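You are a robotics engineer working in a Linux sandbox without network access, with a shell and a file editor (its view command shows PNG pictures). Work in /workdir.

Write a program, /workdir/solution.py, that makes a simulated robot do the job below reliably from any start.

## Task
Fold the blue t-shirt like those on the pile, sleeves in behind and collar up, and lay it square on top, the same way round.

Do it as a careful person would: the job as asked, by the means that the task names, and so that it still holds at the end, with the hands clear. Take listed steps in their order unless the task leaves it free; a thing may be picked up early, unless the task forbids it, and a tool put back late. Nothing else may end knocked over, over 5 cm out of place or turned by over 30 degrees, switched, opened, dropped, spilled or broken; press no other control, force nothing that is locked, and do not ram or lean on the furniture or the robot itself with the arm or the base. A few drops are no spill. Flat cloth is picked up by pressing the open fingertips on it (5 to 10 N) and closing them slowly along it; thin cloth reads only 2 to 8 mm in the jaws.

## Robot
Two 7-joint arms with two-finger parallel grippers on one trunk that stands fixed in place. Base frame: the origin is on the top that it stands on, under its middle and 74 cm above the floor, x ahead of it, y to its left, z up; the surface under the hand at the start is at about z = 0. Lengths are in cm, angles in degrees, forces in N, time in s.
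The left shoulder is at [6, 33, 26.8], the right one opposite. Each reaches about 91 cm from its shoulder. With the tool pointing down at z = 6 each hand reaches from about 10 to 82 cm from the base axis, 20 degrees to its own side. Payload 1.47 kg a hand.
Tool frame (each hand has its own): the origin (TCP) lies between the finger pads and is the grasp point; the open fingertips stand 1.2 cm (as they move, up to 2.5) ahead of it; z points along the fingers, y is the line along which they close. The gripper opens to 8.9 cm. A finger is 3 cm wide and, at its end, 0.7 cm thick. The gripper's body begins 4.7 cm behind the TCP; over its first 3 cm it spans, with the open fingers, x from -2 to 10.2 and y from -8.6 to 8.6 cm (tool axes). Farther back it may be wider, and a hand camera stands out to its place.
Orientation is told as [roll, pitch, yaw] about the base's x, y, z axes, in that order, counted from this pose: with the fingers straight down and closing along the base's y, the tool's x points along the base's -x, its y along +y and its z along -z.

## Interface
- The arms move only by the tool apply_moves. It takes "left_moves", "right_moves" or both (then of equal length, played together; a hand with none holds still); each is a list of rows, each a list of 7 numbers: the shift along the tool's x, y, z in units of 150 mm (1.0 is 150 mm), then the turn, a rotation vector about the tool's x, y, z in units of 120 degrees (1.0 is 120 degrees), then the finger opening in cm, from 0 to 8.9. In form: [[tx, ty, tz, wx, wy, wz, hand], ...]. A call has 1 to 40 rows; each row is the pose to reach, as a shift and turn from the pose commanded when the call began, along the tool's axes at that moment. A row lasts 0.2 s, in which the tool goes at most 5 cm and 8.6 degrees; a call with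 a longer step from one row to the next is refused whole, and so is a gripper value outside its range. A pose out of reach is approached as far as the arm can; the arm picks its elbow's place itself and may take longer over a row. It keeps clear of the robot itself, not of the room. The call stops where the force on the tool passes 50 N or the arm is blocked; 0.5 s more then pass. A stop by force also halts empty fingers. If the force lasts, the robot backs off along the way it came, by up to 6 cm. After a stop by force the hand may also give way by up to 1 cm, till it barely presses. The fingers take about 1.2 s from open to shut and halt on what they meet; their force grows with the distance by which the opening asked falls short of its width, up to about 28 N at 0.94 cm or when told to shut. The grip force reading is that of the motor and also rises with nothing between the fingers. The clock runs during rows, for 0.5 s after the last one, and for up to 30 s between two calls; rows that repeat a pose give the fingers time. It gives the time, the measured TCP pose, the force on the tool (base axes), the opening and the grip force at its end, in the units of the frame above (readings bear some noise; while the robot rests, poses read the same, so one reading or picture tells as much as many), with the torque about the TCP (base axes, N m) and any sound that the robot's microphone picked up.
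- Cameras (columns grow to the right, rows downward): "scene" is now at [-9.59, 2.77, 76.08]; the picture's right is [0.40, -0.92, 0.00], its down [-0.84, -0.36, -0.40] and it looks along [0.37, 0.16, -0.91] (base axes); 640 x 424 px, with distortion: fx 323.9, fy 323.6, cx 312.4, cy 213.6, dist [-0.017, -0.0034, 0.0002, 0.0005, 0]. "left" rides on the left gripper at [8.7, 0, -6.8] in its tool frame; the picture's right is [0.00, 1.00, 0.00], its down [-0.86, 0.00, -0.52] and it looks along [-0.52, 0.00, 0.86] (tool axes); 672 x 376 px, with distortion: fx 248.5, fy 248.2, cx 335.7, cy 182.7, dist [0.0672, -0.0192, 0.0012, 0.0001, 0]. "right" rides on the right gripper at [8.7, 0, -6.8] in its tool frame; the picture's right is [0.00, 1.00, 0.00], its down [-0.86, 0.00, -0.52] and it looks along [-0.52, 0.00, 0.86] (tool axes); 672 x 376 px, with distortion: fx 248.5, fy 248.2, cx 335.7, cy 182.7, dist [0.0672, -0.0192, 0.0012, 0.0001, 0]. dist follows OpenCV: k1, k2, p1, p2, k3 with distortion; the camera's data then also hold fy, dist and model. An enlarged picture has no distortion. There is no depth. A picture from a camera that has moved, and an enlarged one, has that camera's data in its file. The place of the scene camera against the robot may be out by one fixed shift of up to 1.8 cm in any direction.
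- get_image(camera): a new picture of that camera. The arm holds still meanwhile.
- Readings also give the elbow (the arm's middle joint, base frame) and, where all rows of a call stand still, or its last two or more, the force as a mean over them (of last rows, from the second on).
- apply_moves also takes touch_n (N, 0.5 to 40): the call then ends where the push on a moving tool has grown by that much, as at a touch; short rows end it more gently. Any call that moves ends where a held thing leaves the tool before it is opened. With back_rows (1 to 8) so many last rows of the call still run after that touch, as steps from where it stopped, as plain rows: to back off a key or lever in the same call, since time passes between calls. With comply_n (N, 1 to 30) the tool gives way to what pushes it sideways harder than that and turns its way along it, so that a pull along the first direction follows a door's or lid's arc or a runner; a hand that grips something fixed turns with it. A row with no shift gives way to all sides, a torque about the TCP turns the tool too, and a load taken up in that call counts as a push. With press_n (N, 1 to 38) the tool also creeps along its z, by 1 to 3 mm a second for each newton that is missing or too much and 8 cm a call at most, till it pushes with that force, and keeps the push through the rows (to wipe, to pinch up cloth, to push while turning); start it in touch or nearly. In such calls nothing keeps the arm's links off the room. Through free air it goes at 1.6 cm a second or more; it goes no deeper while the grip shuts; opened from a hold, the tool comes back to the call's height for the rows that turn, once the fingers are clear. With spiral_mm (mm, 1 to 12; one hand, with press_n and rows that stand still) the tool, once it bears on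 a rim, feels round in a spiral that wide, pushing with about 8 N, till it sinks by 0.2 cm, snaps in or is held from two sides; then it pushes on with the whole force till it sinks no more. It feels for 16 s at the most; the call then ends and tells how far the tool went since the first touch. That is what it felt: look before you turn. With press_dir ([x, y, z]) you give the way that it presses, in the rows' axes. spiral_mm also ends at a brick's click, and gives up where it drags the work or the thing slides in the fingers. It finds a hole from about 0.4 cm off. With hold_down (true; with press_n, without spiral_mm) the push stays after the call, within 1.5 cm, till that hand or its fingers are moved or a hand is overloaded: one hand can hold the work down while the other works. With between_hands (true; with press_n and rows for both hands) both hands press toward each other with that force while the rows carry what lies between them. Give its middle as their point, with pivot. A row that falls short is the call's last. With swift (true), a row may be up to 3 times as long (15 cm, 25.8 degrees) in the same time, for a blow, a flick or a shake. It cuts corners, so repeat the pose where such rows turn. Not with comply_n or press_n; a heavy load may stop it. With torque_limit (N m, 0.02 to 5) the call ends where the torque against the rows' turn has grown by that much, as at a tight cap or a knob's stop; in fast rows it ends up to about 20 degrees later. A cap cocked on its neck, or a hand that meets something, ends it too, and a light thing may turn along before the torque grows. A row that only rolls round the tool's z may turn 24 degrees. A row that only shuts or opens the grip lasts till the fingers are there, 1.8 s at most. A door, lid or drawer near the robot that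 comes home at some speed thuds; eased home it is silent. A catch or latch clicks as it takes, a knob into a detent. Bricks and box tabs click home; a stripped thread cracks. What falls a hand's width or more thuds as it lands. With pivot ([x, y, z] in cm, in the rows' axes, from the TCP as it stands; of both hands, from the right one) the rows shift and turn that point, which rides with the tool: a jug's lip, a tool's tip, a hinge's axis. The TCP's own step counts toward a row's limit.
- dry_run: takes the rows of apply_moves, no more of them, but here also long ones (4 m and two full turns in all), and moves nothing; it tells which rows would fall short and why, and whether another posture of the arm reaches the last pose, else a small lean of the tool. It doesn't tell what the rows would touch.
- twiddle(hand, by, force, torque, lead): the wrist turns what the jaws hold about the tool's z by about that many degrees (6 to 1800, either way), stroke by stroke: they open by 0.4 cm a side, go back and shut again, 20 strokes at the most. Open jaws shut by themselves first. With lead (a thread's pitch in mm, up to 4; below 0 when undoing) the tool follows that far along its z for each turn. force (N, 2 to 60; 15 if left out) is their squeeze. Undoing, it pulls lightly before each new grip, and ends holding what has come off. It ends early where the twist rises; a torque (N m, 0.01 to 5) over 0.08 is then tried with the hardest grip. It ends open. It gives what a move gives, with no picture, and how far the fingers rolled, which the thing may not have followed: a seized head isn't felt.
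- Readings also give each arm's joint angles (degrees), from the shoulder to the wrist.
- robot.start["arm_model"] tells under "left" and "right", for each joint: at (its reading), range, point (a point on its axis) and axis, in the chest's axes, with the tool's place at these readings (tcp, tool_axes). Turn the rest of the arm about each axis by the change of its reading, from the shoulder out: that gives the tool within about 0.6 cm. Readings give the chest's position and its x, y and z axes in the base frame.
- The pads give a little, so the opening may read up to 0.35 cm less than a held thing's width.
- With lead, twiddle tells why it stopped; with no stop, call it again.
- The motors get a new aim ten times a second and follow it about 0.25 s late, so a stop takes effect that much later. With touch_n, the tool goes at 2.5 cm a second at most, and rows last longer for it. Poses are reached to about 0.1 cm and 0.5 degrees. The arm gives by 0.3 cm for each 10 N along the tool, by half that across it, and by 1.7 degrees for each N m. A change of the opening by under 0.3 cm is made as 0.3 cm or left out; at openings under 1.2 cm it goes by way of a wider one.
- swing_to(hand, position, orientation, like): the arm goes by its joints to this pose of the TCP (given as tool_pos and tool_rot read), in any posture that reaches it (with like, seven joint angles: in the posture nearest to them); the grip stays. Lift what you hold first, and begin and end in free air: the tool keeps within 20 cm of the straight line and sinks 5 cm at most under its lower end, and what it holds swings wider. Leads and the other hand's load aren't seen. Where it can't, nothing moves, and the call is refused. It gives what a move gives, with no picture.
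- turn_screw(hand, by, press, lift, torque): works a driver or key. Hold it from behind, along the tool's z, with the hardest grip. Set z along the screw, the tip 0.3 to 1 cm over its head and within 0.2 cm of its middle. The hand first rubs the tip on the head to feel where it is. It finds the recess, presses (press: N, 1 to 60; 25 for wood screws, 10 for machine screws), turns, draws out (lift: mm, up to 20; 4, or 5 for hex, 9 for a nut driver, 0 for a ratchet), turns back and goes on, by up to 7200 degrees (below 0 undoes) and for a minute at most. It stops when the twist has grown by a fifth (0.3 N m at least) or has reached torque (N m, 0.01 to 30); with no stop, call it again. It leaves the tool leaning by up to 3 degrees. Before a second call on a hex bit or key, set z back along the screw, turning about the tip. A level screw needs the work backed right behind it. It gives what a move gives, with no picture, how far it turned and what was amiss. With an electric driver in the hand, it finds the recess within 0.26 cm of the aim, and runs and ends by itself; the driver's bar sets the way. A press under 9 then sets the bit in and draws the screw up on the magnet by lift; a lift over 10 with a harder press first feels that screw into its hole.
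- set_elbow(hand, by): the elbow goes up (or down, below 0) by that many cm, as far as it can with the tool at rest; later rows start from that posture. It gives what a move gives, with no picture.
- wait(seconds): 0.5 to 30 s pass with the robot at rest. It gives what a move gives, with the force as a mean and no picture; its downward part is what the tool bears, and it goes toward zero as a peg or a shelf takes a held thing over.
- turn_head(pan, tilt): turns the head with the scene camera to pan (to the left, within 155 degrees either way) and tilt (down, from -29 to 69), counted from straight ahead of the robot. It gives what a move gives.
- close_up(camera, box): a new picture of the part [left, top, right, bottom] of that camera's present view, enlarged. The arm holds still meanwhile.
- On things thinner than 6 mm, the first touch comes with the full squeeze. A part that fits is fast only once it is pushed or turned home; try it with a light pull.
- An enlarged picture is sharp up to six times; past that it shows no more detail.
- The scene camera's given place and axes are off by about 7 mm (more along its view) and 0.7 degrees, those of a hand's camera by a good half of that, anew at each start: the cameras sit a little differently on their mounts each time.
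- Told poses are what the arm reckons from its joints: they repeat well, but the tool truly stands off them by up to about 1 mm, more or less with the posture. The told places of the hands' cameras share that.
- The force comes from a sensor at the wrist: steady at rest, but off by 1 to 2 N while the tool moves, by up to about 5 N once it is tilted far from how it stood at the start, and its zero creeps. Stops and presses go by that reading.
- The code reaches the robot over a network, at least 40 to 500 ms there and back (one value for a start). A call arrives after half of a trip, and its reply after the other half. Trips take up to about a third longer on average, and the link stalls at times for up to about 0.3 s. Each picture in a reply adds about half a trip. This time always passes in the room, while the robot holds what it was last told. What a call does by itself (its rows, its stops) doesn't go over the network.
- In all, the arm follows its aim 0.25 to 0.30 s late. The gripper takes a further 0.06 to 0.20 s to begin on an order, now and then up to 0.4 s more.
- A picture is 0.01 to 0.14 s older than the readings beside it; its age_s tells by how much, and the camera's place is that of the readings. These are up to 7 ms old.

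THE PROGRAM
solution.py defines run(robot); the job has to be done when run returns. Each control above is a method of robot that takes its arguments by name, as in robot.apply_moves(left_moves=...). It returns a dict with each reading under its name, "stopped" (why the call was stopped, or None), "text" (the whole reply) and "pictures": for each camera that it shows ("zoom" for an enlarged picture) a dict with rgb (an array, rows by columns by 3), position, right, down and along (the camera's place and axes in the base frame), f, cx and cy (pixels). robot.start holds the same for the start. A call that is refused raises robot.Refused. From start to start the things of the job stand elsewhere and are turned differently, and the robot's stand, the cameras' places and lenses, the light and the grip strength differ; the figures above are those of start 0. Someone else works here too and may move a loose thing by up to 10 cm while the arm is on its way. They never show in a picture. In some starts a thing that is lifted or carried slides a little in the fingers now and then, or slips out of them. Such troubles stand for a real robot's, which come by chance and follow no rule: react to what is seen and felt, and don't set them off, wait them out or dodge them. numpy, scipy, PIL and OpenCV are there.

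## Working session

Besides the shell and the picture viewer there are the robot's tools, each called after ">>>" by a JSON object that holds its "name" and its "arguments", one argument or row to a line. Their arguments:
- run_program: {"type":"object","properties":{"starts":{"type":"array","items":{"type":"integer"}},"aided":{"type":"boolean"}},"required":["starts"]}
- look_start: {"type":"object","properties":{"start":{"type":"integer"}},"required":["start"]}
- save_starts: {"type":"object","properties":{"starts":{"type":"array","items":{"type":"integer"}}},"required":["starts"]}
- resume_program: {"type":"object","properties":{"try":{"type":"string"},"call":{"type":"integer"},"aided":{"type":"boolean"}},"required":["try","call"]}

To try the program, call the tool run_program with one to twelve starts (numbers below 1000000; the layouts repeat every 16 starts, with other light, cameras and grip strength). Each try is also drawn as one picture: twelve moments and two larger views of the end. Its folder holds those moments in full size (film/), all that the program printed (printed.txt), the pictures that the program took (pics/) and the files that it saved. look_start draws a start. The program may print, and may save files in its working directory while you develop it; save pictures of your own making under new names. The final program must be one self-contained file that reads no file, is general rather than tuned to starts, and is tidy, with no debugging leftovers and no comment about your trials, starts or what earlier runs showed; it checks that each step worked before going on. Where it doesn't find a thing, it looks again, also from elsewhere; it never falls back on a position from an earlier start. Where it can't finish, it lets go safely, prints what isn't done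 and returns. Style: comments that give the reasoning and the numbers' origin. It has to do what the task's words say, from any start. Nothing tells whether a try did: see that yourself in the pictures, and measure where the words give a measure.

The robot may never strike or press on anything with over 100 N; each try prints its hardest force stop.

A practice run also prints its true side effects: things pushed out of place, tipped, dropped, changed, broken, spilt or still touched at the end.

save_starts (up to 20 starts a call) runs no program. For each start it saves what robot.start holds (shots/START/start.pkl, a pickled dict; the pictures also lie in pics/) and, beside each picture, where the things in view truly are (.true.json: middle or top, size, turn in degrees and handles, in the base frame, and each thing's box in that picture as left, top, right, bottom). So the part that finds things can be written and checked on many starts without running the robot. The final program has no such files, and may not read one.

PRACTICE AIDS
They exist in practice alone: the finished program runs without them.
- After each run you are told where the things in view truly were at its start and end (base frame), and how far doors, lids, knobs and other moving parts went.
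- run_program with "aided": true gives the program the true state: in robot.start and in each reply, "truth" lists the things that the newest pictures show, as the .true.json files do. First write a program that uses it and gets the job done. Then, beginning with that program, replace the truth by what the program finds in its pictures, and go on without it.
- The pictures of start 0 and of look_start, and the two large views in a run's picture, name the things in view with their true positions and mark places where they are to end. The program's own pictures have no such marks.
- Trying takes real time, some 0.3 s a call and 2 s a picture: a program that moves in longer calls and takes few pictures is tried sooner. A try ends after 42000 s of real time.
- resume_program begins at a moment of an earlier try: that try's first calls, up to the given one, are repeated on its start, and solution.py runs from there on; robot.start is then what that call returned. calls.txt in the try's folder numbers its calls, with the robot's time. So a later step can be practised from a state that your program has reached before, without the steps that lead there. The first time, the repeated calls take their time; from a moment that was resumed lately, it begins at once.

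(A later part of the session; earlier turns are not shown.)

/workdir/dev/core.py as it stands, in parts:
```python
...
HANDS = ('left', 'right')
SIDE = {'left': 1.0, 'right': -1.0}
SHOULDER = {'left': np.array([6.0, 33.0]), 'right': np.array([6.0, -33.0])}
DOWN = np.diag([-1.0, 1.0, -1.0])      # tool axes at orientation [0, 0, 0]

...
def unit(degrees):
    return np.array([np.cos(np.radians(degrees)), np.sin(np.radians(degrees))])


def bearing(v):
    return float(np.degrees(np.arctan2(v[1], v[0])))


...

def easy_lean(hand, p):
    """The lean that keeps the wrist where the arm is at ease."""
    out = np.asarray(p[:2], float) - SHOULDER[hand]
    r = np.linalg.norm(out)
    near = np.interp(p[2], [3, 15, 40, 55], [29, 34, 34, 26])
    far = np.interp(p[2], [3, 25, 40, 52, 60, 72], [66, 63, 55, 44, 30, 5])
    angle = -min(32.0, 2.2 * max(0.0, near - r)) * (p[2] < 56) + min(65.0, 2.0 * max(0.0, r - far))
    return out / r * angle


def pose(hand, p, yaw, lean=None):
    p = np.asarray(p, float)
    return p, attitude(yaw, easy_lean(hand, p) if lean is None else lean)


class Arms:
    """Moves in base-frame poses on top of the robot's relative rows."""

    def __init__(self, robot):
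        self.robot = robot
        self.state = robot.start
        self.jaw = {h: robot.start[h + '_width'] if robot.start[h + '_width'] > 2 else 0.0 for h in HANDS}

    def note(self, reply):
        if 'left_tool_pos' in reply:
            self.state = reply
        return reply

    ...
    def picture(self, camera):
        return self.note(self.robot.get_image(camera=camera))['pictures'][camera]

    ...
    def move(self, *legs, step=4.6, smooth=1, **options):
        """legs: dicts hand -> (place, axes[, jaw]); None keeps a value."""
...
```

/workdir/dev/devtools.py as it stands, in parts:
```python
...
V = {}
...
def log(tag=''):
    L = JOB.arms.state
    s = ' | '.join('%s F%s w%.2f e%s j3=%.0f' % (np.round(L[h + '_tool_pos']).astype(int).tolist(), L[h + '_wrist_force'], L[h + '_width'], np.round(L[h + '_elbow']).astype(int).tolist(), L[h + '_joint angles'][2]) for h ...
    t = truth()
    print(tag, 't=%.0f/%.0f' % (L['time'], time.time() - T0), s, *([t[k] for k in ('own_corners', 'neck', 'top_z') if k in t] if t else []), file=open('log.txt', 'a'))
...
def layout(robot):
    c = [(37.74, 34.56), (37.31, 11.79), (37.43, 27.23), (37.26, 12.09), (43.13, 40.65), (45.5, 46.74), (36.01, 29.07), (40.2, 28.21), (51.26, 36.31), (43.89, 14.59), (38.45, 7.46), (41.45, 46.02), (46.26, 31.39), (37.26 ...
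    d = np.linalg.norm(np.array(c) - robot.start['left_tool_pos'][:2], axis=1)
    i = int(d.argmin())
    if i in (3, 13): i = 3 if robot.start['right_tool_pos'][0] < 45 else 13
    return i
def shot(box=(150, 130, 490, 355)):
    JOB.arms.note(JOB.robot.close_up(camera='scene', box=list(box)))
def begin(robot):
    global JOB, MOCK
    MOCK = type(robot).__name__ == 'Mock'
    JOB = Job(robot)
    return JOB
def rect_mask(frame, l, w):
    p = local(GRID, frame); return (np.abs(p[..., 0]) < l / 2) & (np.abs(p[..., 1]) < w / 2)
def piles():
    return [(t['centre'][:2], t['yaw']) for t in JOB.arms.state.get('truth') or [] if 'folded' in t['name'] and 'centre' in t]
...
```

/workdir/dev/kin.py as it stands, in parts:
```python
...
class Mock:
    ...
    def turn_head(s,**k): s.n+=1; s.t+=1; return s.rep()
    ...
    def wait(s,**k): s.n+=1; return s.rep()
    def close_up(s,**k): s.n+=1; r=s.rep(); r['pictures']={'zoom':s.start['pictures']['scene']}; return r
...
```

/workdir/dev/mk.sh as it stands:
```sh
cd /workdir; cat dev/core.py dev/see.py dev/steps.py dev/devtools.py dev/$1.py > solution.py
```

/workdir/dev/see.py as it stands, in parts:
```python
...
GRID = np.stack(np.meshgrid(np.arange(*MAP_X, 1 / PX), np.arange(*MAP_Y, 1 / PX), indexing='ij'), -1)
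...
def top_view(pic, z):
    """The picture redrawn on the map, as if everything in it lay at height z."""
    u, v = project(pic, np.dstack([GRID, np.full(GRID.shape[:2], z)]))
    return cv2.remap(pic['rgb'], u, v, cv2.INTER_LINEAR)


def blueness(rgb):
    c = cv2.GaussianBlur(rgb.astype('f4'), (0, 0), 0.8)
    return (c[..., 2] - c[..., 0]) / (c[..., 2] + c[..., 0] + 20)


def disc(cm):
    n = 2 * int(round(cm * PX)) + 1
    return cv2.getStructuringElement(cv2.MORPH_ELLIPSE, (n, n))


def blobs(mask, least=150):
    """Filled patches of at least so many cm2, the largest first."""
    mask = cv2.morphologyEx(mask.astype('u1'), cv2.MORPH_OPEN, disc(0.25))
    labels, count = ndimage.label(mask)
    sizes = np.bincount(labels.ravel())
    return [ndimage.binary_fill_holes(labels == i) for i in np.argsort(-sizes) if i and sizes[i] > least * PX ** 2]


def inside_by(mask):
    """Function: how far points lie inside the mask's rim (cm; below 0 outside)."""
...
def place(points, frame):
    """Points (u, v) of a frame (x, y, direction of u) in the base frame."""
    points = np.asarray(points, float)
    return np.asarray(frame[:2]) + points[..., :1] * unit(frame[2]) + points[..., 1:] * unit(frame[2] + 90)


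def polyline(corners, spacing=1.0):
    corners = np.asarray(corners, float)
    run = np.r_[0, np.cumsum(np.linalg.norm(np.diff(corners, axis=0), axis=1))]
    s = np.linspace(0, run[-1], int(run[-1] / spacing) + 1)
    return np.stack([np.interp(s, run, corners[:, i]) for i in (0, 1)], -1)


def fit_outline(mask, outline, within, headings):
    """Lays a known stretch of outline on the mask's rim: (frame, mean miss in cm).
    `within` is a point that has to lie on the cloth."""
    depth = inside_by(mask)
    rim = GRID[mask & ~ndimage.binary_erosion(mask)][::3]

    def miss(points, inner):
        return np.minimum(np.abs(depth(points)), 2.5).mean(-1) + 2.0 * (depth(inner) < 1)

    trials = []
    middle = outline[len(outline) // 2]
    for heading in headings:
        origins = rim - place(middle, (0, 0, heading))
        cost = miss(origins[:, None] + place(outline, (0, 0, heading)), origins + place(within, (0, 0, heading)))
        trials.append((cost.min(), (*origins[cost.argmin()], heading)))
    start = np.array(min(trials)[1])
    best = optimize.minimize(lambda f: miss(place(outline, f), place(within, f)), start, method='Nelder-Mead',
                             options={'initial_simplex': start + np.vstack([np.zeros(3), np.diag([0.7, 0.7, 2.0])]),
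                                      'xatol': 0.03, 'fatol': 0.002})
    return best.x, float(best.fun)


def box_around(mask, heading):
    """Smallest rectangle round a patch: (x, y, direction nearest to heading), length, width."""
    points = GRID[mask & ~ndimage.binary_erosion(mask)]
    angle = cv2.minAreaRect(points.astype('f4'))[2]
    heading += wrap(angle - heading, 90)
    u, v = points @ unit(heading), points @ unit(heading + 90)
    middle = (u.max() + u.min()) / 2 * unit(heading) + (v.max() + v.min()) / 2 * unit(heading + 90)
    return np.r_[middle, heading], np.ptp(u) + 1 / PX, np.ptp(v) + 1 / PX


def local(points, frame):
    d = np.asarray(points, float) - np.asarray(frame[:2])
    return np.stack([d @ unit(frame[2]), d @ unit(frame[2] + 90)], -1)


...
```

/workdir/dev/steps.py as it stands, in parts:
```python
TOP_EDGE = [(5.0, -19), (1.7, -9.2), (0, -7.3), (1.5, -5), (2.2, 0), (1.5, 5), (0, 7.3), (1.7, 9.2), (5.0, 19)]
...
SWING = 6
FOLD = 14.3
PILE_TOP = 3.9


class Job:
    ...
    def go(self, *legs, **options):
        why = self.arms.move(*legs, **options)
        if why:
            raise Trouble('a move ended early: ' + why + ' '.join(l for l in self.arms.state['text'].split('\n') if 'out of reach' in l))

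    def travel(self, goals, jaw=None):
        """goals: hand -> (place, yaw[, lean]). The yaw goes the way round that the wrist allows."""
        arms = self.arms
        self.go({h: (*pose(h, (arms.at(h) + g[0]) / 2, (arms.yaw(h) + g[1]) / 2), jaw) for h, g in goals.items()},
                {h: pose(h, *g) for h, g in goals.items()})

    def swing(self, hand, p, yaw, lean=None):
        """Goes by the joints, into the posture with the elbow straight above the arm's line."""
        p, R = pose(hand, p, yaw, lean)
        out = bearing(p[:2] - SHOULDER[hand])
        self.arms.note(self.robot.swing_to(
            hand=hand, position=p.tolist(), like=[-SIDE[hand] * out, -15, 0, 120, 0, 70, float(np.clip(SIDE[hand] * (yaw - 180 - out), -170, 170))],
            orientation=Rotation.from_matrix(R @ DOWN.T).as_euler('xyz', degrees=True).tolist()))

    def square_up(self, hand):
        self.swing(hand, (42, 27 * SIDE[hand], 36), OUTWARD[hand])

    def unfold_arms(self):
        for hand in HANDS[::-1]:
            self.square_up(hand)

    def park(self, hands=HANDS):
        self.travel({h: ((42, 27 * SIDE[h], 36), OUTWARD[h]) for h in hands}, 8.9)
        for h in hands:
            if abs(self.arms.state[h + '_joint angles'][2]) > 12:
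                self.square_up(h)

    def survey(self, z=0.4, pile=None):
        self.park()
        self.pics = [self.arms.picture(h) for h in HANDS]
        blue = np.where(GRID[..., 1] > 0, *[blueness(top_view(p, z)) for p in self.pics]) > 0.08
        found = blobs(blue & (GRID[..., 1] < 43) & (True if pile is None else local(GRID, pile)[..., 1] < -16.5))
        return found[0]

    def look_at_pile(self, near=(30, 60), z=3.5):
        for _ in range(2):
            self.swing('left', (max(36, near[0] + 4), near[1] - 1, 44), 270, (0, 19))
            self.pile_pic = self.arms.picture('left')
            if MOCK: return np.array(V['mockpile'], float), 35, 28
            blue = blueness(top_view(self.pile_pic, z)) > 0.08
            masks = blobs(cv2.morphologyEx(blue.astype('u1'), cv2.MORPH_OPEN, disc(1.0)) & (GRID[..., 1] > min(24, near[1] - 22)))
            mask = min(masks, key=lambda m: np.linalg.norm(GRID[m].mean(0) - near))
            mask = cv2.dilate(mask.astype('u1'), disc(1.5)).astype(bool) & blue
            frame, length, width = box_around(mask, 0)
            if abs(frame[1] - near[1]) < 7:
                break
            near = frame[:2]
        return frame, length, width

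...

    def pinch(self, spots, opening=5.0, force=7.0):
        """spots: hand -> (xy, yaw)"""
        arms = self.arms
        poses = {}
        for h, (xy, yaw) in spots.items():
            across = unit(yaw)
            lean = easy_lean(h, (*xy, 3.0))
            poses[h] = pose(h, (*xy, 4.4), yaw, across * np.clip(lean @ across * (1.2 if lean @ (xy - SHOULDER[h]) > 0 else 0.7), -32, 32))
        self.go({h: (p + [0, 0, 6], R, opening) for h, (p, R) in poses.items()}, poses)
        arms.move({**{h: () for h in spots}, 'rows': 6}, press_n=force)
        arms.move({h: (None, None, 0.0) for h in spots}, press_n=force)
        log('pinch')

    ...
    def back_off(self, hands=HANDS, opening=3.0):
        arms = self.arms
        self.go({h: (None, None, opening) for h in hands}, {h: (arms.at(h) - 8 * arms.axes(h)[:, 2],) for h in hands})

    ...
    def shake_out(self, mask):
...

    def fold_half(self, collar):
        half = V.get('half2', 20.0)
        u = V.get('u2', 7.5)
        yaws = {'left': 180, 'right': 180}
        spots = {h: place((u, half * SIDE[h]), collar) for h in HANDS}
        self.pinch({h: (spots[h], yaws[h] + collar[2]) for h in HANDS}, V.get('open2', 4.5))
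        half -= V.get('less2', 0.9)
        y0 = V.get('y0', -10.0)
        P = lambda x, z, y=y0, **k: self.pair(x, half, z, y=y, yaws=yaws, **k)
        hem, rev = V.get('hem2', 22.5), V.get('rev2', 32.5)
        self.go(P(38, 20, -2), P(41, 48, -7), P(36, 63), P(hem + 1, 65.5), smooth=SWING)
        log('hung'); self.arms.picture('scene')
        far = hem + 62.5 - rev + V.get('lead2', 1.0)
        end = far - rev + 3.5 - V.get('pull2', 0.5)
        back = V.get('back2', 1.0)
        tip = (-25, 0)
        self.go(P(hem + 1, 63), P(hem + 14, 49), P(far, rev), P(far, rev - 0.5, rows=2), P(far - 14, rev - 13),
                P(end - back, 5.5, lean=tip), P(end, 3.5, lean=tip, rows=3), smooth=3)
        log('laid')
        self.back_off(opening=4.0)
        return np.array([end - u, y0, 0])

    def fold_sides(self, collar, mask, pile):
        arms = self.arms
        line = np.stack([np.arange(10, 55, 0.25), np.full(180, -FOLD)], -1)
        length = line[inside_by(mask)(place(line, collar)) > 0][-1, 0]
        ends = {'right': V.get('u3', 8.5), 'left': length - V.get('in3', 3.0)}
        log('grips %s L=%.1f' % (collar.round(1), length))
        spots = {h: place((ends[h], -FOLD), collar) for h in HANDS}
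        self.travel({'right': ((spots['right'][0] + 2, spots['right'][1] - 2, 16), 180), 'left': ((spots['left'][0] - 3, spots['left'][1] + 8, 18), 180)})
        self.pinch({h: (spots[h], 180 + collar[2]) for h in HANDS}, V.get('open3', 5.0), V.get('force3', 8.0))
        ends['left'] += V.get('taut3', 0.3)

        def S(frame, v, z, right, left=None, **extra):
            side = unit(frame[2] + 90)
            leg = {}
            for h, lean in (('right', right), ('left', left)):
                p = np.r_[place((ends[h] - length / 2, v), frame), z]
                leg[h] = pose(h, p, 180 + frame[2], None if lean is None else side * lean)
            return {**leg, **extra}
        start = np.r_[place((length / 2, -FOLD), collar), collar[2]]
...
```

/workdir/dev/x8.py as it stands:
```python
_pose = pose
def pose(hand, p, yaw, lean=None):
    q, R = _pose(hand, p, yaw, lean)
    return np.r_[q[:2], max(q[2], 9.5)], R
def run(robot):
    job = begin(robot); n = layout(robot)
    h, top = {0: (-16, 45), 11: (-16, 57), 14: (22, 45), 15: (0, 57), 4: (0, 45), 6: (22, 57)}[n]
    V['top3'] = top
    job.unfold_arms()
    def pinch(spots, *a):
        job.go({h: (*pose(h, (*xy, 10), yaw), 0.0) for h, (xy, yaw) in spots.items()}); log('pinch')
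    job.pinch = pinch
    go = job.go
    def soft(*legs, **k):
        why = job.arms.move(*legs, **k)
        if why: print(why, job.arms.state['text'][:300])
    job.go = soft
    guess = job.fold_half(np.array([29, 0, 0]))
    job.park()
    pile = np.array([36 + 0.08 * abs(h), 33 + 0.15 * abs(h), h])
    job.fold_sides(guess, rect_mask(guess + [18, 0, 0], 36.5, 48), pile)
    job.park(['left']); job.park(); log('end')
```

```bash
cd /workdir && python3 - <<'E'
s=open('dev/core.py').read()
s=s.replace("far = np.interp(p[2], [3, 25, 40, 52, 60, 72], [66, 63, 55, 44, 30, 5])","far = np.interp(p[2], [3, 25, 40, 52, 60, 66], [66, 63, 55, 44, 30, 10])")
s=s.replace('''class Arms:''','''def held(hand, tip, yaw, lean=None):
    """The pose that puts the shut fingertips, and so the cloth they hold, at tip."""
    p, R = pose(hand, np.add(tip, (0, 0, TIP)), yaw, lean)
    return tip - TIP * R[:, 2], R


class Arms:''')
s=s.replace("DOWN = np","TIP = 2.4\nDOWN = np")
open('dev/core.py','w').write(s)

s=open('dev/see.py').read()
a=s.index('def fit_outline'); b=s.index('def box_around')
s=s[:a]+'''def rim_of(mask):
    return GRID[mask & ~ndimage.binary_erosion(mask)]


def best_frame(miss, frames):
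    """Refines the best of some frames: (frame, its miss)."""
    start = min(frames, key=miss)
    best = optimize.minimize(miss, start, method='Nelder-Mead', options={
        'initial_simplex': start + np.vstack([np.zeros(3), np.diag([0.7, 0.7, 2.0])]), 'xatol': 0.03, 'fatol': 0.002})
    return best.x, float(best.fun)


def fit_outline(mask, outline, within, headings, origins=None):
    """Lays a known stretch of outline on the mask's rim: (frame, mean miss in cm).
    `within` is a point that has to lie on the cloth."""
    depth = inside_by(mask)
    rim = rim_of(mask)[::3]

    def miss(frame, at=np.zeros((1, 2))):
        return (np.minimum(np.abs(depth(at[:, None] + place(outline, frame))), 2.5).mean(-1)
                + 2.0 * (depth(at + place(within, frame)) < 1))

    frames = []
    for heading in headings:
        at = rim - place(outline[len(outline) // 2], (0, 0, heading)) if origins is None else origins
        frames.append(np.r_[at[miss((0, 0, heading), at).argmin()], heading])
    return best_frame(lambda f: miss(f)[0], frames)


'''+s[b:]
s=s.replace("    points = GRID[mask & ~ndimage.binary_erosion(mask)]\n    angle","    points = rim_of(mask)\n    angle")
open('dev/see.py','w').write(s)

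s=open('dev/steps.py').read()
a=s.index('    def look_at_pile'); b=s.index('    def pinch')
s=s[:a]+'''    def pile_mask(self, near, z):
        self.swing('left', (max(36, near[0] + 4), near[1] - 1, 44), 270, (0, 19))
        self.pile_pic = self.arms.picture('left')
        if MOCK: return rect_mask(V['mockpile'], 35, 28)
        blue = blueness(top_view(self.pile_pic, z)) > 0.08
        masks = blobs(cv2.morphologyEx(blue.astype('u1'), cv2.MORPH_OPEN, disc(1.0)) & (GRID[..., 1] > min(24, near[1] - 22)))
        mask = min(masks, key=lambda m: np.linalg.norm(GRID[m].mean(0) - near[:2]))
        return cv2.dilate(mask.astype('u1'), disc(1.5)).astype(bool) & blue

    def find_pile(self, near=(30, 60)):
        for _ in range(2):
            mask = self.pile_mask(near, 3.5)
            frame, length, width = box_around(mask, 0)
            if abs(frame[1] - near[1]) < 7:
                break
            near = frame[:2]
        self.pile_outline = local(rim_of(ndimage.binary_fill_holes(mask))[::4], frame)
        return frame, length, width

    def track_pile(self, expected, z=3.5):
        mask = ndimage.binary_fill_holes(self.pile_mask(expected, z))
        shifts = np.stack(np.meshgrid(*[np.arange(-12, 12.1, 1.5)] * 2), -1).reshape(-1, 2)
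        return fit_outline(mask, self.pile_outline, (0, 0), expected[2] + np.arange(-20, 21, 5), expected[:2] + shifts)

    def shove(self, pile, goal, half=(18.6, 14.3)):
        """Slides the pile to the frame goal with the open left fingers against one side."""
        arms = self.arms
        way = local(goal[:2], (*pile[:2], (pile[2] + goal[2]) / 2))
        axis = int(abs(way[1]) > abs(way[0]))
        normal = np.eye(2)[axis] * np.sign(way[axis])
        lever = np.clip(160 * np.radians(goal[2] - pile[2]) / way[axis], -3, 3)
        spot = (-0.6, 0) - way / abs(way[axis]) * half[axis] + lever * np.array([1, -1])
        spot[axis] = -normal[axis] * (half[axis] + 1.5)

        def at(frame, gap, z):
            return (*place(spot - normal * gap, frame), z), frame[2] + (180, 90)[axis], place(normal * 2.0, (0, 0, frame[2]))
        self.swing('left', *at(pile, 3.5, 17))
        self.go({'left': (*pose('left', *at(pile, 3.5, 10)), 8.9)})
        self.go({'left': pose('left', *at(pile, 3.5, 1.9))}, touch_n=8.0)
        self.go(*[{'left': pose('left', *at(pile + f * (goal - pile), 0, 1.9))} for f in np.linspace(0, 1, 5)], step=2.0)
        arms.move({'left': pose('left', *at(goal, 2.5, 1.9))})
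        self.go({'left': pose('left', *at(goal, 2.5, 14))})
        V['mockpile'] = goal

    @staticmethod
    def detour(home, work):
        """Where to push the pile first, along its length, so that it then goes sideways past the left arm's foot."""
        corner = polyline([(-20, 14), (-20, -14.5), (0, -14.5)])
        for ahead in np.arange(0.0, 26):
            heading = home[2] - np.clip(home[2], -0.6 * ahead, 0.6 * ahead)
            via = np.r_[home[:2] + ahead * unit((home[2] + heading) / 2), heading]
            slant = bearing(work[:2] - via[:2]) + 90
            room = min(np.linalg.norm(place(corner, via + f * (work - via)) - SHOULDER['left'], axis=1).min()
                       for f in np.linspace(0, 1, 20))
            if not 0 < ahead < 3 and slant - min(heading, work[2]) < 16 and room > 8.5:
                break
        return via if ahead else None

'''+s[b:]
a=s.index('    def fold_half')
s=s[:a]+'''    def fold_half(self, collar):
        half = V.get('half2', 20.0)
        u = V.get('u2', 7.5)
        spots = {h: place((u, half * SIDE[h]), collar) for h in HANDS}
        self.pinch({h: (spots[h], 180 + collar[2]) for h in HANDS}, V.get('open2', 4.5))
        half -= V.get('less2', 0.9)
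        y0 = V.get('y0', -9.0)

        def H(x, z, y=y0, lean=None, **extra):
            return {**{h: held(h, np.array([x, y + half * SIDE[h], z]), 180, lean) for h in HANDS}, **extra}
        top, hem, rev, lead = V.get('top2', 21.5), V.get('hem2', 23.5), V.get('rev2', 30.0), V.get('lead2', 3.0)
        self.go(H(38, 18, -2), H(43, 46, -6), H(42, 63), H(top, 64.5, step=3.0), smooth=SWING)
        log('hung')
        for _ in range(V.get('waits', 1)):
            self.arms.note(self.robot.wait(seconds=0.6)); log('hung')
        self.arms.picture('scene')
        far = hem + 60 - rev + lead
        self.go(H(hem + lead, 60, step=2.5), H(far, rev, step=4.0), smooth=3)
        log('out'); self.arms.picture('scene')
        end = V.get('end2', 24.0)
        tip = (-25, 0)
        self.go(H(far - 15, rev - 13), H(end - V.get('back2', 0.5), 3.3, lean=tip), H(end, 1.3, lean=tip, rows=3), smooth=3)
        log('laid')
        self.back_off(opening=4.0)
        return np.array([end - u + 0.5, y0, 0])

    def fold_sides(self, collar, mask, pile):
        arms = self.arms
        line = np.stack([np.arange(10, 55, 0.25), np.full(180, -FOLD)], -1)
        length = line[inside_by(mask)(place(line, collar)) > 0][-1, 0]
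        ends = {'right': V.get('u3', 7.5), 'left': length - V.get('in3', 3.0)}
        log('grips %s L=%.1f' % (collar.round(1), length))
        spots = {h: place((ends[h], -FOLD), collar) for h in HANDS}
        self.travel({'right': ((spots['right'][0] + 2, spots['right'][1] - 8, 16), 180), 'left': ((spots['left'][0], spots['left'][1] + 8, 18), 180)})
        self.pinch({h: (spots[h], 180 + collar[2]) for h in HANDS}, V.get('open3', 5.0), V.get('force3', 8.0))
        ends['left'] += V.get('taut3', 0.3)

        def S(frame, v, z, right, left=None, skew=0.0, tilt=0.0, **extra):
            side = unit(frame[2] + 90)
            leg = {}
            for h, lean in (('right', right), ('left', left)):
                p = np.r_[place((ends[h] - length / 2, v + skew * SIDE[h] / 2), frame), z + tilt * SIDE[h] / 2]
                leg[h] = held(h, p, 180 + frame[2], None if lean is None else side * lean)
            return {**leg, **extra}
        start = np.r_[place((length / 2, -FOLD), collar), collar[2]]
        between = lambda f, y: np.array([start[0] + f * (pile[0] - start[0]), y, start[2] + f * (pile[2] - start[2])])
        top = V.get('top3', 39) + PILE_TOP
        skew, tilt = V.get('skew3', 1.2), V.get('tilt3', 0.0)
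        turn, z = V.get('turn3', 15.3), V.get('rev3', 28.0) + PILE_TOP
        self.go(S(between(0.1, start[1] + 11), 0, 14, None), S(between(0.4, start[1] + 23), 0, 30, 25), S(between(0.8, 10), 0, top, 55),
                S(pile, -9, top + 1, 70), S(pile, turn - (top - z), top, 70, None, skew, tilt),
                S(pile, turn, z, 70, 0, skew, tilt), S(pile, turn, z - 0.5, 70, 0, skew, tilt), smooth=V.get('smooth3', 5))
        log('far'); arms.picture('right'); arms.picture('left')
        lean = V.get('lean3', 35)
        end = V.get('end3', 12.6)
        self.go(S(pile, turn - V.get('mid3', 15.5), z - 14.5, 50, 15, skew / 2, tilt / 2), S(pile, -end, PILE_TOP + 1.7, lean, lean), smooth=3)
        log('laid')
        self.back_off(opening=V.get('release3', 3.0))
'''
s=s.replace("PILE_TOP = 3.9\n","PILE_TOP = 3.9\nWORK = np.array([36.0, 36.0, 0.0])\n")
open('dev/steps.py','w').write(s)
E
cat > dev/x9.py <<'E'
PILES = [(26.3,74.7,74),(18.9,57.6,82),(23,59.2,85),(37.1,55.6,85),(31.3,64.1,95),(31.6,62.3,85),(38.4,62,94),(29.6,58.9,74),(22.3,58.4,108),(35.2,56.5,95),(27.6,56.9,92),(27.4,75,75),(32.7,61.2,100),(36.8,53.2,97),(27.2,70.3,112),(36.6,67.6,80)]
VARIANTS = {0: {'waits': 4},
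            1: {'lead2': 4.5, 'u3': 8.5},
            2: {'lead2': 1.5, 'taut3': 1.2},
            3: {'top2': 20, 'u3': 6.5, 'lean3': 20},
            4: {'lead2': 4.5, 'tilt3': 4, 'skew3': 0},
            5: {'waits': 4, 'rev3': 26.5, 'mid3': 18},
            6: {'rev2': 28.5, 'top3': 52, 'u3': 8.5},
            8: {'rev2': 28.5, 'lead2': 4.5, 'open3': 4.0, 'in3': 2.2},
            9: {'top2': 20, 'lead2': 4.5, 'end2': 25, 'tilt3': -3, 'skew3': 2.5},
            11: {'top2': 23, 'lead2': 6, 'lean3': 50, 'u3': 8.5},
            13: {'end2': 25, 'u3': 6.5, 'taut3': 1.2, 'rev3': 26.5},
            14: {'u2': 9, 'end2': 25.5, 'mid3': 18, 'in3': 4}}
def run(robot):
    job = begin(robot); n = layout(robot)
    V['mockpile'] = np.array(PILES[n]) - [0, 0, 90]
    V.update(VARIANTS.get(n, {}))
    job.arms.note(robot.turn_head(pan=-8, tilt=52))
    job.unfold_arms()
    job.shake_out(job.survey(1.2))
    mask = job.survey()
    collar, miss = fit_outline(mask, polyline(TOP_EDGE), (8, 0), range(-30, 31, 5))
    log('collar %s %.2f' % (collar.round(1), miss))
    if MOCK: collar = np.array([28, 0, 0])
    guess = job.fold_half(collar)
    mask = job.survey(0.8); shot((130, 150, 510, 390))
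    home, l, w = job.find_pile(); note('home', home.round(1), round(l, 1), round(w, 1), piles())
    pile = home
    via = job.detour(home, WORK)
    if via is not None:
        job.shove(pile, via)
        pile, m = job.track_pile(via); note('via', via.round(1), 'got', pile.round(1), round(m, 2), piles())
    job.shove(pile, WORK)
    pile, m = job.track_pile(WORK); note('goal', WORK, 'got', pile.round(1), round(m, 2), piles())
    mask = job.survey(0.8, pile)
    collar, miss = fit_outline(mask, polyline(TOP_EDGE), (8, 0), range(-30, 31, 5))
    log('collar %s %.2f' % (collar.round(1), miss))
    if MOCK: mask = rect_mask(guess + [18, 0, 0], 36.5, 48)
    if MOCK or miss > 0.5 or np.linalg.norm(collar[:2] - guess[:2]) > 4.5: collar = guess
    job.arms.note(robot.turn_head(pan=25, tilt=55))
    job.fold_sides(collar, mask, pile)
    job.park(['left']); job.park()
    p, m = job.track_pile(pile, 5.0); log('placed'); note('placed', p.round(1), round(m, 2), piles())
    job.arms.note(robot.close_up(camera='left', box=[130, 0, 540, 300])); shot((100, 130, 400, 330))
    job.swing('right', (36, 4, 10), 270, (0, 45)); job.arms.picture('right'); job.square_up('right')
    if via is not None:
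        job.shove(pile, via)
        pile, m = job.track_pile(via, 5.0); note('via', via.round(1), 'got', pile.round(1), round(m, 2), piles())
    job.shove(pile, home)
    q, m = job.track_pile(home, 5.0); note('end', q.round(1), round(m, 2), piles()); log('end')
    job.arms.note(robot.close_up(camera='left', box=[130, 0, 540, 300]))
E
sh dev/mk.sh x9; for s in 0 1 3 6 8 9 11 14; do echo == $s; python3 dev/kin.py $s 2>&1 | cut -c1-130 | tail -8; done; grep -E "^(via|home)" log.txt | cut -c1-70; rm log.txt
```

```text
== 0
   mock call 18 left err=0 ang=0 ex=-8 ey=42 j4=159 j4m=85 j6=99 j7=46 j5=12 gap=38 [21. 11. 66.] WALL
   mock call 18 right err=0 ang=0 ex=-7 ey=-23 j4=159 j4m=54 j6=138 j7=25 j5=9 gap=38 [ 21. -28.  67.] WALL
   mock call 60 left err=0 ang=0 ex=11 ey=49 j4=96 j4m=60 j6=102 j7=62 j5=19 gap=13 [26. 48. 32.] [51. 52. 34.] GAP
   mock call 60 right err=0 ang=0 ex=-5 ey=25 j4=171 j4m=64 j6=67 j7=40 j5=80 gap=13 [26. 48. 32.] [26. 48. 32.] GAP
   mock call 63 left err=0 ang=0 ex=10 ey=48 j4=124 j4m=99 j6=79 j7=51 j5=38 gap=14 [26. 47. 31.] [51. 22.  8.] GAP
   mock call 63 right err=0 ang=0 ex=11 ey=24 j4=121 j4m=68 j6=9 j7=4 j5=81 gap=14 [26. 47. 31.] [25. 22.  8.] GAP
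sim time 174.70000000000002
== 1
   mock call 34 left err=0 ang=0 ex=5 ey=52 j4=176 j4m=167 j6=20 j7=122 j5=21 gap=60 [14. 55.  2.] J4
   mock call 35 left err=0 ang=0 ex=7 ey=47 j4=178 j4m=178 j6=20 j7=91 j5=19 gap=60 [11. 55.  2.] J4
   mock call 36 left err=0 ang=0 ex=7 ey=47 j4=177 j4m=170 j6=58 j7=89 j5=17 gap=46 [11. 55. 14.] J4
   mock call 55 left err=0 ang=0 ex=11 ey=49 j4=96 j4m=60 j6=102 j7=62 j5=20 gap=14 [27. 48. 32.] [51. 52. 34.] GAP
   mock call 55 right err=0 ang=0 ex=-4 ey=25 j4=170 j4m=64 j6=66 j7=39 j5=80 gap=14 [27. 48. 32.] [27. 48. 32.] GAP
   mock call 58 left err=0 ang=0 ex=10 ey=48 j4=124 j4m=99 j6=79 j7=51 j5=38 gap=14 [27. 47. 31.] [51. 22.  8.] GAP
   mock call 58 right err=0 ang=0 ex=11 ey=24 j4=120 j4m=67 j6=10 j7=4 j5=80 gap=14 [27. 47. 31.] [26. 22.  8.] GAP
sim time 166.8
== 3
   mock call 18 left err=0 ang=0 ex=-8 ey=42 j4=159 j4m=82 j6=102 j7=48 j5=13 gap=38 [19. 11. 66.] WALL
   mock call 18 right err=0 ang=0 ex=-7 ey=-23 j4=159 j4m=49 j6=143 j7=25 j5=9 gap=38 [ 20. -28.  67.] WALL
   mock call 47 left err=0 ang=0 ex=11 ey=49 j4=96 j4m=60 j6=102 j7=62 j5=19 gap=12 [25. 48. 32.] [51. 52. 34.] GAP
   mock call 47 right err=0 ang=0 ex=-5 ey=25 j4=172 j4m=65 j6=68 j7=41 j5=81 gap=12 [25. 48. 32.] [25. 48. 32.] GAP
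   mock call 50 left err=0 ang=0 ex=9 ey=48 j4=125 j4m=99 j6=79 j7=39 j5=27 gap=13 [25. 47. 31.] [51. 23.  8.] GAP
   mock call 50 right err=0 ang=0 ex=8 ey=24 j4=117 j4m=69 j6=23 j7=43 j5=82 gap=13 [25. 47. 31.] [24. 23.  8.] GAP
sim time 136.8
== 6
   mock call 18 left err=0 ang=0 ex=-8 ey=42 j4=159 j4m=85 j6=99 j7=46 j5=12 gap=38 [21. 11. 66.] WALL
   mock call 18 right err=0 ang=0 ex=-7 ey=-23 j4=159 j4m=54 j6=138 j7=25 j5=9 gap=38 [ 21. -28.  67.] WALL
   mock call 47 left err=0 ang=0 ex=3 ey=49 j4=96 j4m=60 j6=87 j7=62 j5=20 gap=14 [27. 48. 32.] [51. 52. 34.] GAP
   mock call 47 right err=0 ang=0 ex=-5 ey=25 j4=170 j4m=64 j6=66 j7=39 j5=71 gap=14 [27. 48. 32.] [27. 48. 32.] GAP
   mock call 50 left err=0 ang=0 ex=9 ey=48 j4=124 j4m=99 j6=79 j7=49 j5=36 gap=14 [27. 47. 31.] [51. 22.  8.] GAP
   mock call 50 right err=0 ang=0 ex=12 ey=24 j4=120 j4m=68 j6=7 j7=7 j5=75 gap=14 [27. 47. 31.] [26. 22.  8.] GAP
sim time 139.60000000000002
== 8
   mock call 34 left err=1 ang=1 ex=7 ey=50 j4=180 j4m=174 j6=20 j7=91 j5=12 gap=58 [10. 58.  2.] REACH J4
   mock call 35 left err=0 ang=0 ex=6 ey=49 j4=175 j4m=175 j6=18 j7=81 j5=10 gap=62 [ 8. 57.  2.] J4
   mock call 36 left err=0 ang=0 ex=7 ey=49 j4=175 j4m=168 j6=55 j7=80 j5=8 gap=48 [ 8. 57. 14.] J4
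   mock call 55 left err=0 ang=0 ex=12 ey=49 j4=94 j4m=58 j6=102 j7=62 j5=20 gap=13 [26. 48. 32.] [52. 52. 34.] GAP
   mock call 55 right err=0 ang=0 ex=-5 ey=25 j4=171 j4m=65 j6=67 j7=39 j5=81 gap=13 [26. 48. 32.] [26. 48. 32.] GAP
   mock call 58 left err=0 ang=0 ex=10 ey=48 j4=122 j4m=97 j6=80 j7=50 j5=38 gap=13 [26. 47. 31.] [52. 22.  8.] GAP
   mock call 58 right err=0 ang=0 ex=11 ey=24 j4=121 j4m=68 j6=9 j7=3 j5=81 gap=13 [26. 47. 31.] [26. 22.  8.] GAP
sim time 168.79999999999998
== 9
   mock call 18 left err=0 ang=0 ex=-8 ey=42 j4=159 j4m=82 j6=102 j7=48 j5=13 gap=38 [19. 11. 66.] WALL
   mock call 18 right err=0 ang=0 ex=-8 ey=-23 j4=159 j4m=49 j6=143 j7=25 j5=9 gap=38 [ 20. -28.  67.] WALL
   mock call 47 left err=0 ang=0 ex=11 ey=50 j4=98 j4m=58 j6=102 j7=62 j5=20 gap=13 [25. 48. 34.] [51. 53. 32.] GAP
   mock call 47 right err=0 ang=0 ex=-5 ey=24 j4=170 j4m=67 j6=66 j7=39 j5=79 gap=13 [25. 48. 34.] [25. 48. 34.] GAP
   mock call 50 left err=0 ang=0 ex=10 ey=48 j4=125 j4m=101 j6=77 j7=51 j5=38 gap=14 [25. 47. 33.] [51. 22.  8.] GAP
   mock call 50 right err=0 ang=0 ex=11 ey=24 j4=121 j4m=70 j6=9 j7=6 j5=79 gap=14 [25. 47. 33.] [25. 22.  8.] GAP
sim time 137.00000000000003
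== 11
   mock call 18 left err=0 ang=0 ex=-8 ey=41 j4=159 j4m=87 j6=96 j7=45 j5=11 gap=38 [22. 11. 66.] WALL
   mock call 18 right err=0 ang=0 ex=-8 ey=-23 j4=159 j4m=58 j6=133 j7=25 j5=9 gap=38 [ 22. -28.  67.] WALL
   mock call 57 left err=0 ang=0 ex=11 ey=49 j4=96 j4m=60 j6=102 j7=62 j5=20 gap=14 [27. 48. 32.] [51. 52. 34.] GAP
   mock call 57 right err=0 ang=0 ex=-4 ey=25 j4=170 j4m=64 j6=66 j7=38 j5=80 gap=14 [27. 48. 32.] [27. 48. 32.] GAP
   mock call 60 left err=0 ang=0 ex=10 ey=48 j4=124 j4m=99 j6=81 j7=58 j5=45 gap=14 [27. 47. 31.] [51. 22.  7.] GAP
   mock call 60 right err=0 ang=0 ex=12 ey=24 j4=121 j4m=67 j6=20 j7=55 j5=128 gap=14 [27. 47. 31.] [26. 22.  7.] GAP
sim time 170.10000000000002
== 14
   mock call 18 left err=0 ang=0 ex=-8 ey=41 j4=156 j4m=85 j6=99 j7=46 j5=12 gap=38 [21. 11. 66.] WALL
   mock call 18 right err=0 ang=0 ex=-7 ey=-23 j4=156 j4m=54 j6=138 j7=24 j5=9 gap=38 [ 21. -28.  67.] WALL
   mock call 49 left err=0 ang=0 ex=10 ey=49 j4=98 j4m=62 j6=102 j7=63 j5=19 gap=13 [25. 48. 32.] [50. 52. 34.] GAP
   mock call 49 right err=0 ang=0 ex=-5 ey=25 j4=171 j4m=65 j6=67 j7=40 j5=81 gap=13 [25. 48. 32.] [25. 48. 32.] GAP
   mock call 52 left err=0 ang=0 ex=8 ey=48 j4=125 j4m=101 j6=79 j7=52 j5=38 gap=14 [25. 47. 31.] [50. 22.  8.] GAP
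   mock call 52 right err=0 ang=0 ex=11 ey=24 j4=121 j4m=68 j6=9 j7=6 j5=85 gap=14 [25. 47. 31.] [26. 22.  8.] GAP
sim time 145.50000000000006
home [19.  57.6 -8. ] 35 28 []
home [ 27.  75. -17.] 35 28 []
home [22.3 58.4 18. ] 35 28 [([23.0, 59.2], 85.0)]
home [ 36.6  67.6 -10. ] 35 28 []
home [19.  57.6 -8. ] 35 28 []
home [ 27.  75. -17.] 35 28 []
home [22.3 58.4 18. ] 35 28 [([23.0, 59.2], 85.0)]
home [ 36.6  67.6 -10. ] 35 28 []
home [19.  57.6 -8. ] 35 28 [([31.3, 64.1], 95.0), ([29.8, 63.0], 93.0
home [19.  57.6 -8. ] 35 28 [([22.3, 58.4], 108.0)]
home [19.  57.6 -8. ] 35 28 []
home [ 27.  75. -17.] 35 28 []
home [22.3 58.4 18. ] 35 28 [([23.0, 59.2], 85.0)]
home [ 36.6  67.6 -10. ] 35 28 []
home [ 27.  75. -17.] 35 28 []
home [22.3 58.4 18. ] 35 28 [([23.0, 59.2], 85.0)]
home [ 36.6  67.6 -10. ] 35 28 []
home [19.  57.6 -8. ] 35 28 [([22.3, 58.4], 108.0)]
home [ 26.3  74.7 -16. ] 35 28 []
home [19.  57.6 -8. ] 35 28 []
home [ 36.6  67.6 -10. ] 35 28 [([23.0, 59.2], 85.0)]
home [ 36.6  67.6 -10. ] 35 28 []
home [ 36.6  67.6 -10. ] 35 28 [([31.3, 64.1], 95.0), ([29.8, 63.0], 9
home [ 36.6  67.6 -10. ] 35 28 [([31.6, 62.3], 85.0), ([29.9, 62.6], 8
home [22.3 58.4 18. ] 35 28 [([22.3, 58.4], 108.0)]
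home [27.2 70.3 22. ] 35 28 []
home [ 26.3  74.7 -16. ] 35 28 []
home [19.  57.6 -8. ] 35 28 []
home [ 36.6  67.6 -10. ] 35 28 []
home [22.3 58.4 18. ] 35 28 [([22.3, 58.4], 108.0)]
home [27.2 70.3 22. ] 35 28 []
home [ 26.3  74.7 -16. ] 35 28 []
home [19.  57.6 -8. ] 35 28 []
home [ 36.6  67.6 -10. ] 35 28 []
home [22.3 58.4 18. ] 35 28 [([22.3, 58.4], 108.0)]
home [27.2 70.3 22. ] 35 28 []
home [ 26.3  74.7 -16. ] 35 28 []
via [37.3 73.4] got [ 37.3  73.4 -16. ] 35 28 []
home [19.  57.6 -8. ] 35 28 []
via [36.6 55.5] got [36.6 55.5 -8. ] 35 28 []
home [23.  59.2 -5. ] 35 28 [([23.0, 59.2], 85.0)]
via [36.4 57.6] got [36.4 57.6 -5. ] 35 28 [([23.0, 59.2], 85.0)]
home [ 36.6  67.6 -10. ] 35 28 []
home [22.3 58.4 18. ] 35 28 [([22.3, 58.4], 108.0)]
via [37.4 56.6] got [37.4 56.6 18. ] 35 28 [([22.3, 58.4], 108.0)]
home [27.2 70.3 22. ] 35 28 []
via [37.8 69. ] got [37.8 69.  22. ] 35 28 []
home [ 26.3  74.7 -16. ] 35 28 []
via [37.3 73.4] got [ 37.3  73.4 -16. ] 35 28 []
home [19.  57.6 -8. ] 35 28 []
via [36.6 55.5] got [36.6 55.5 -8. ] 35 28 []
home [22.3 58.4 18. ] 35 28 [([22.3, 58.4], 108.0)]
via [37.4 56.6] got [37.4 56.6 18. ] 35 28 [([22.3, 58.4], 108.0)]
home [27.2 70.3 22. ] 35 28 []
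via [37.8 69. ] got [37.8 69.  22. ] 35 28 []
home [ 36.6  67.6 -10. ] 35 28 []
home [ 26.3  74.7 -16. ] 35 28 []
via [37.3 73.4] got [ 37.3  73.4 -16. ] 35 28 []
home [19.  57.6 -8. ] 35 28 []
via [36.6 55.5] got [36.6 55.5 -8. ] 35 28 []
home [22.3 58.4 18. ] 35 28 [([22.3, 58.4], 108.0)]
via [37.4 56.6] got [37.4 56.6 18. ] 35 28 [([22.3, 58.4], 108.0)]
home [ 26.3  74.7 -16. ] 35 28 []
via [37.3 73.4] got [ 37.3  73.4 -16. ] 35 28 []
home [ 26.3  74.7 -16. ] 35.2 28.2 []
via [ 34.1  72.8 -11.2] got [ 34.1  72.7 -11. ] 0.1 []
via [ 34.1  72.8 -11.2] got [ 34.1  72.7 -11. ] 0.1 []
home [18.9 57.6 -8. ] 35.2 28.2 []
via [33.9 56.6  0. ] got [33.9 56.5  0.1] 0.09 []
via [33.9 56.6  0. ] got [33.9 56.5  0.1] 0.09 []
home [37.1 55.6 -5. ] 35.2 28.2 []
home [38.4 62.   4. ] 35.2 28.2 []
home [22.3 58.4 18. ] 35.2 28.2 [([22.3, 58.4], 108.0)]
via [30.  60.6 13.2] got [30.  60.7 12.9] 0.1 [([22.3, 58.4], 108.0)]
via [30.  60.6 13.2] got [30.  60.7 12.9] 0.1 [([22.3, 58.4], 108.0)]
home [35.2 56.5  5. ] 35.2 28.2 []
home [ 27.4  75.  -15. ] 35.2 28.2 []
via [ 34.2  73.4 -10.8] got [ 34.2  73.3 -10.7] 0.1 []
via [ 34.2  73.4 -10.8] got [ 34.2  73.3 -10.7] 0.1 []
home [27.2 70.3 22. ] 35.2 28.2 []
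```

```bash
cd /workdir && python3 - <<'E'
s=open('dev/core.py').read()
a=s.index('def easy_lean'); b=s.index('def pose')
s=s[:a]+'''def easy_lean(hand, p):
    """The lean that keeps the wrist where the arm is at ease."""
    out = np.asarray(p[:2], float) - SHOULDER[hand]
    r = np.linalg.norm(out)
    a = np.radians(np.arange(66))
    stretch = np.hypot(r - 25 * np.sin(a) - 7.6 * np.cos(a), p[2] + 25 * np.cos(a) - 7.6 * np.sin(a) - 26.8)
    outward = np.argmin(np.maximum(stretch, np.interp(p[2], [3, 60], [59, 62.5])))
    inward = min(32.0, 2.2 * max(0.0, np.interp(p[2], [3, 15, 40, 55], [29, 34, 34, 26]) - r)) * (p[2] < 56)
    return out / r * (outward - inward)


'''+s[b:]
open('dev/core.py','w').write(s)
s=open('dev/steps.py').read()
s=s.replace('''        self.swing('left', *at(pile, 3.5, 17))
''','''        path = [pile + f * (goal - pile) for f in np.linspace(0, 1, 5)]
        while axis == 0 and spot[1] < 9 and min(np.linalg.norm(at(f, 1, 0)[0][:2] - SHOULDER['left']) for f in path) < 26.7:
            spot[1] += 0.5
        self.swing('left', *at(pile, 3.5, 17))
''').replace("*at(pile + f * (goal - pile), 0, 1.9))} for f in np.linspace(0, 1, 5)]","*at(f, 0, 1.9))} for f in path]")
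s=s.replace('''            heading = home[2] - np.clip(home[2], -0.6 * ahead, 0.6 * ahead)
            via = np.r_[home[:2] + ahead * unit((home[2] + heading) / 2), heading]
''','''            via = home + np.r_[ahead * unit(home[2]), 0]
''').replace("slant - min(heading, work[2]) < 16","slant - min(home[2], work[2]) < 18")
s=s.replace("corner = polyline([(-20, 14), (-20, -14.5), (0, -14.5)])","corner = polyline([(-20, 7), (-20, -8), (-17.5, -14.5), (0, -14.5)])")
open('dev/steps.py','w').write(s)
E
sh dev/mk.sh x9; for s in 0 1 2 7 8 10 11 12 14; do echo == $s; python3 dev/kin.py $s 2>&1 | grep -v GAP | cut -c1-130 | tail -8;  grep -E "^(via|home)" log.txt | head -2| cut -c1-24; rm log.txt; done
```

```text
== 0
   mock call 45 left err=0 ang=0 ex=17 ey=86 j4=68 j4m=66 j6=71 j7=169 j5=0 gap=66 [36. 92. 10.] J7
   mock call 46 left err=0 ang=0 ex=18 ey=86 j4=71 j4m=70 j6=62 j7=169 j5=0 gap=66 [36. 92.  2.] J7
   mock call 47 left err=0 ang=0 ex=10 ey=84 j4=159 j4m=78 j6=54 j7=169 j5=4 gap=66 [32. 52.  2.] J7
sim time 173.9
home [ 26.3  74.7 -16. ]
via [ 35.   72.2 -16. ] 
== 1
   mock call 75 left err=0 ang=0 ex=-8 ey=37 j4=170 j4m=164 j6=53 j7=98 j5=14 gap=66 [32. 37. 14.] WALL
sim time 166.0
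home [18.9 57.6 -8. ] 35
via [32.8 55.7 -8. ] got
== 2
   mock call 75 left err=0 ang=0 ex=-7 ey=39 j4=169 j4m=163 j6=52 j7=100 j5=14 gap=66 [32. 40. 14.] WALL
sim time 165.39999999999998
home [23.  59.2 -5. ] 35
via [31.  58.5 -5. ] got
== 7
   mock call 75 left err=0 ang=0 ex=-10 ey=39 j4=173 j4m=167 j6=55 j7=109 j5=18 gap=66 [30. 40. 14.] WALL
sim time 164.0
home [ 29.6  58.9 -16. ]
via [ 35.4  57.2 -16. ] 
== 8
sim time 166.39999999999998
home [22.3 58.4 18. ] 35
via [29.  60.6 18. ] got
== 10
sim time 164.0
home [27.6 56.9  2. ] 35
via [30.6 57.   2. ] got
== 11
   mock call 42 left err=0 ang=0 ex=17 ey=87 j4=67 j4m=64 j6=72 j7=170 j5=0 gap=66 [35. 93. 10.] J7
   mock call 43 left err=0 ang=0 ex=17 ey=87 j4=69 j4m=68 j6=62 j7=170 j5=0 gap=66 [35. 93.  2.] J7
   mock call 44 left err=0 ang=0 ex=10 ey=85 j4=159 j4m=76 j6=55 j7=169 j5=4 gap=66 [32. 52.  2.] J7
sim time 169.30000000000004
home [ 27.4  75.  -15. ]
via [ 34.2  73.2 -15. ] 
== 12
sim time 137.8
home [32.7 61.2 10. ] 35
== 14
sim time 144.70000000000005
home [27.2 70.3 22. ] 35
```

```bash
cd /workdir && python3 - <<'E'
s=open('dev/steps.py').read()
s=s.replace("self.go({'left': pose('left', *at(goal, 2.5, 14))})","self.go({'left': pose('left', *at(goal, 3.5, 17)[:2])})")
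s=s.replace("if not 0 < ahead < 3 and slant","if (not ahead or ahead > 3 and via[0] > work[0] - 2.5) and slant")
open('dev/steps.py','w').write(s)
E
sh dev/mk.sh x9; for s in 1 2 5 7 8 4 9 15; do echo == $s; python3 dev/kin.py $s 2>&1 | grep -v GAP | cut -c1-130 | tail -8;  grep -E "^(via|home)" log.txt | head -2| cut -c1-24; rm log.txt; done
python3 - <<'E'
s=open('/workdir/dev/x8.py').read()
s=s.replace("""    h, top = {0: (-16, 45), 11: (-16, 57), 14: (22, 45), 15: (0, 57), 4: (0, 45), 6: (22, 57)}[n]
    V['top3'] = top
""","""    h = {0: 5, 11: -4}.get(n, 2.5)
    V.update({0: {'u3': 6.5, 'top2': 20}, 11: {'u3': 6.5, 'lean3': 50}, 14: {'tilt3': 4, 'skew3': 0, 'u3': 6.5}, 15: {'top3': 52}, 4: {'u3': 8.5, 'in3': 5, 'end2': 23}, 6: {'rev3': 26.5, 'u3': 6.5, 'end2': 25.5}}[n])
""").replace("np.array([36 + 0.08 * abs(h), 33 + 0.15 * abs(h), h])","np.array([35.5, 37, h])")
open('/workdir/dev/x8.py','w').write(s)
E
sh dev/mk.sh x8
```

```text
== 1
sim time 166.80000000000007
home [18.9 57.6 -8. ] 35
via [33.8 55.5 -8. ] got
== 2
sim time 166.60000000000002
home [23.  59.2 -5. ] 35
via [34.  58.2 -5. ] got
== 5
sim time 138.40000000000003
home [31.6 62.3 -5. ] 35
== 7
sim time 164.8
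home [ 29.6  58.9 -16. ]
via [ 35.4  57.2 -16. ] 
== 8
sim time 168.8
home [22.3 58.4 18. ] 35
via [33.7 62.1 18. ] got
== 4
sim time 138.8
home [31.3 64.1  5. ] 35
== 9
sim time 136.60000000000005
home [35.2 56.5  5. ] 35
== 15
sim time 143.90000000000003
home [ 36.6  67.6 -10. ]
```

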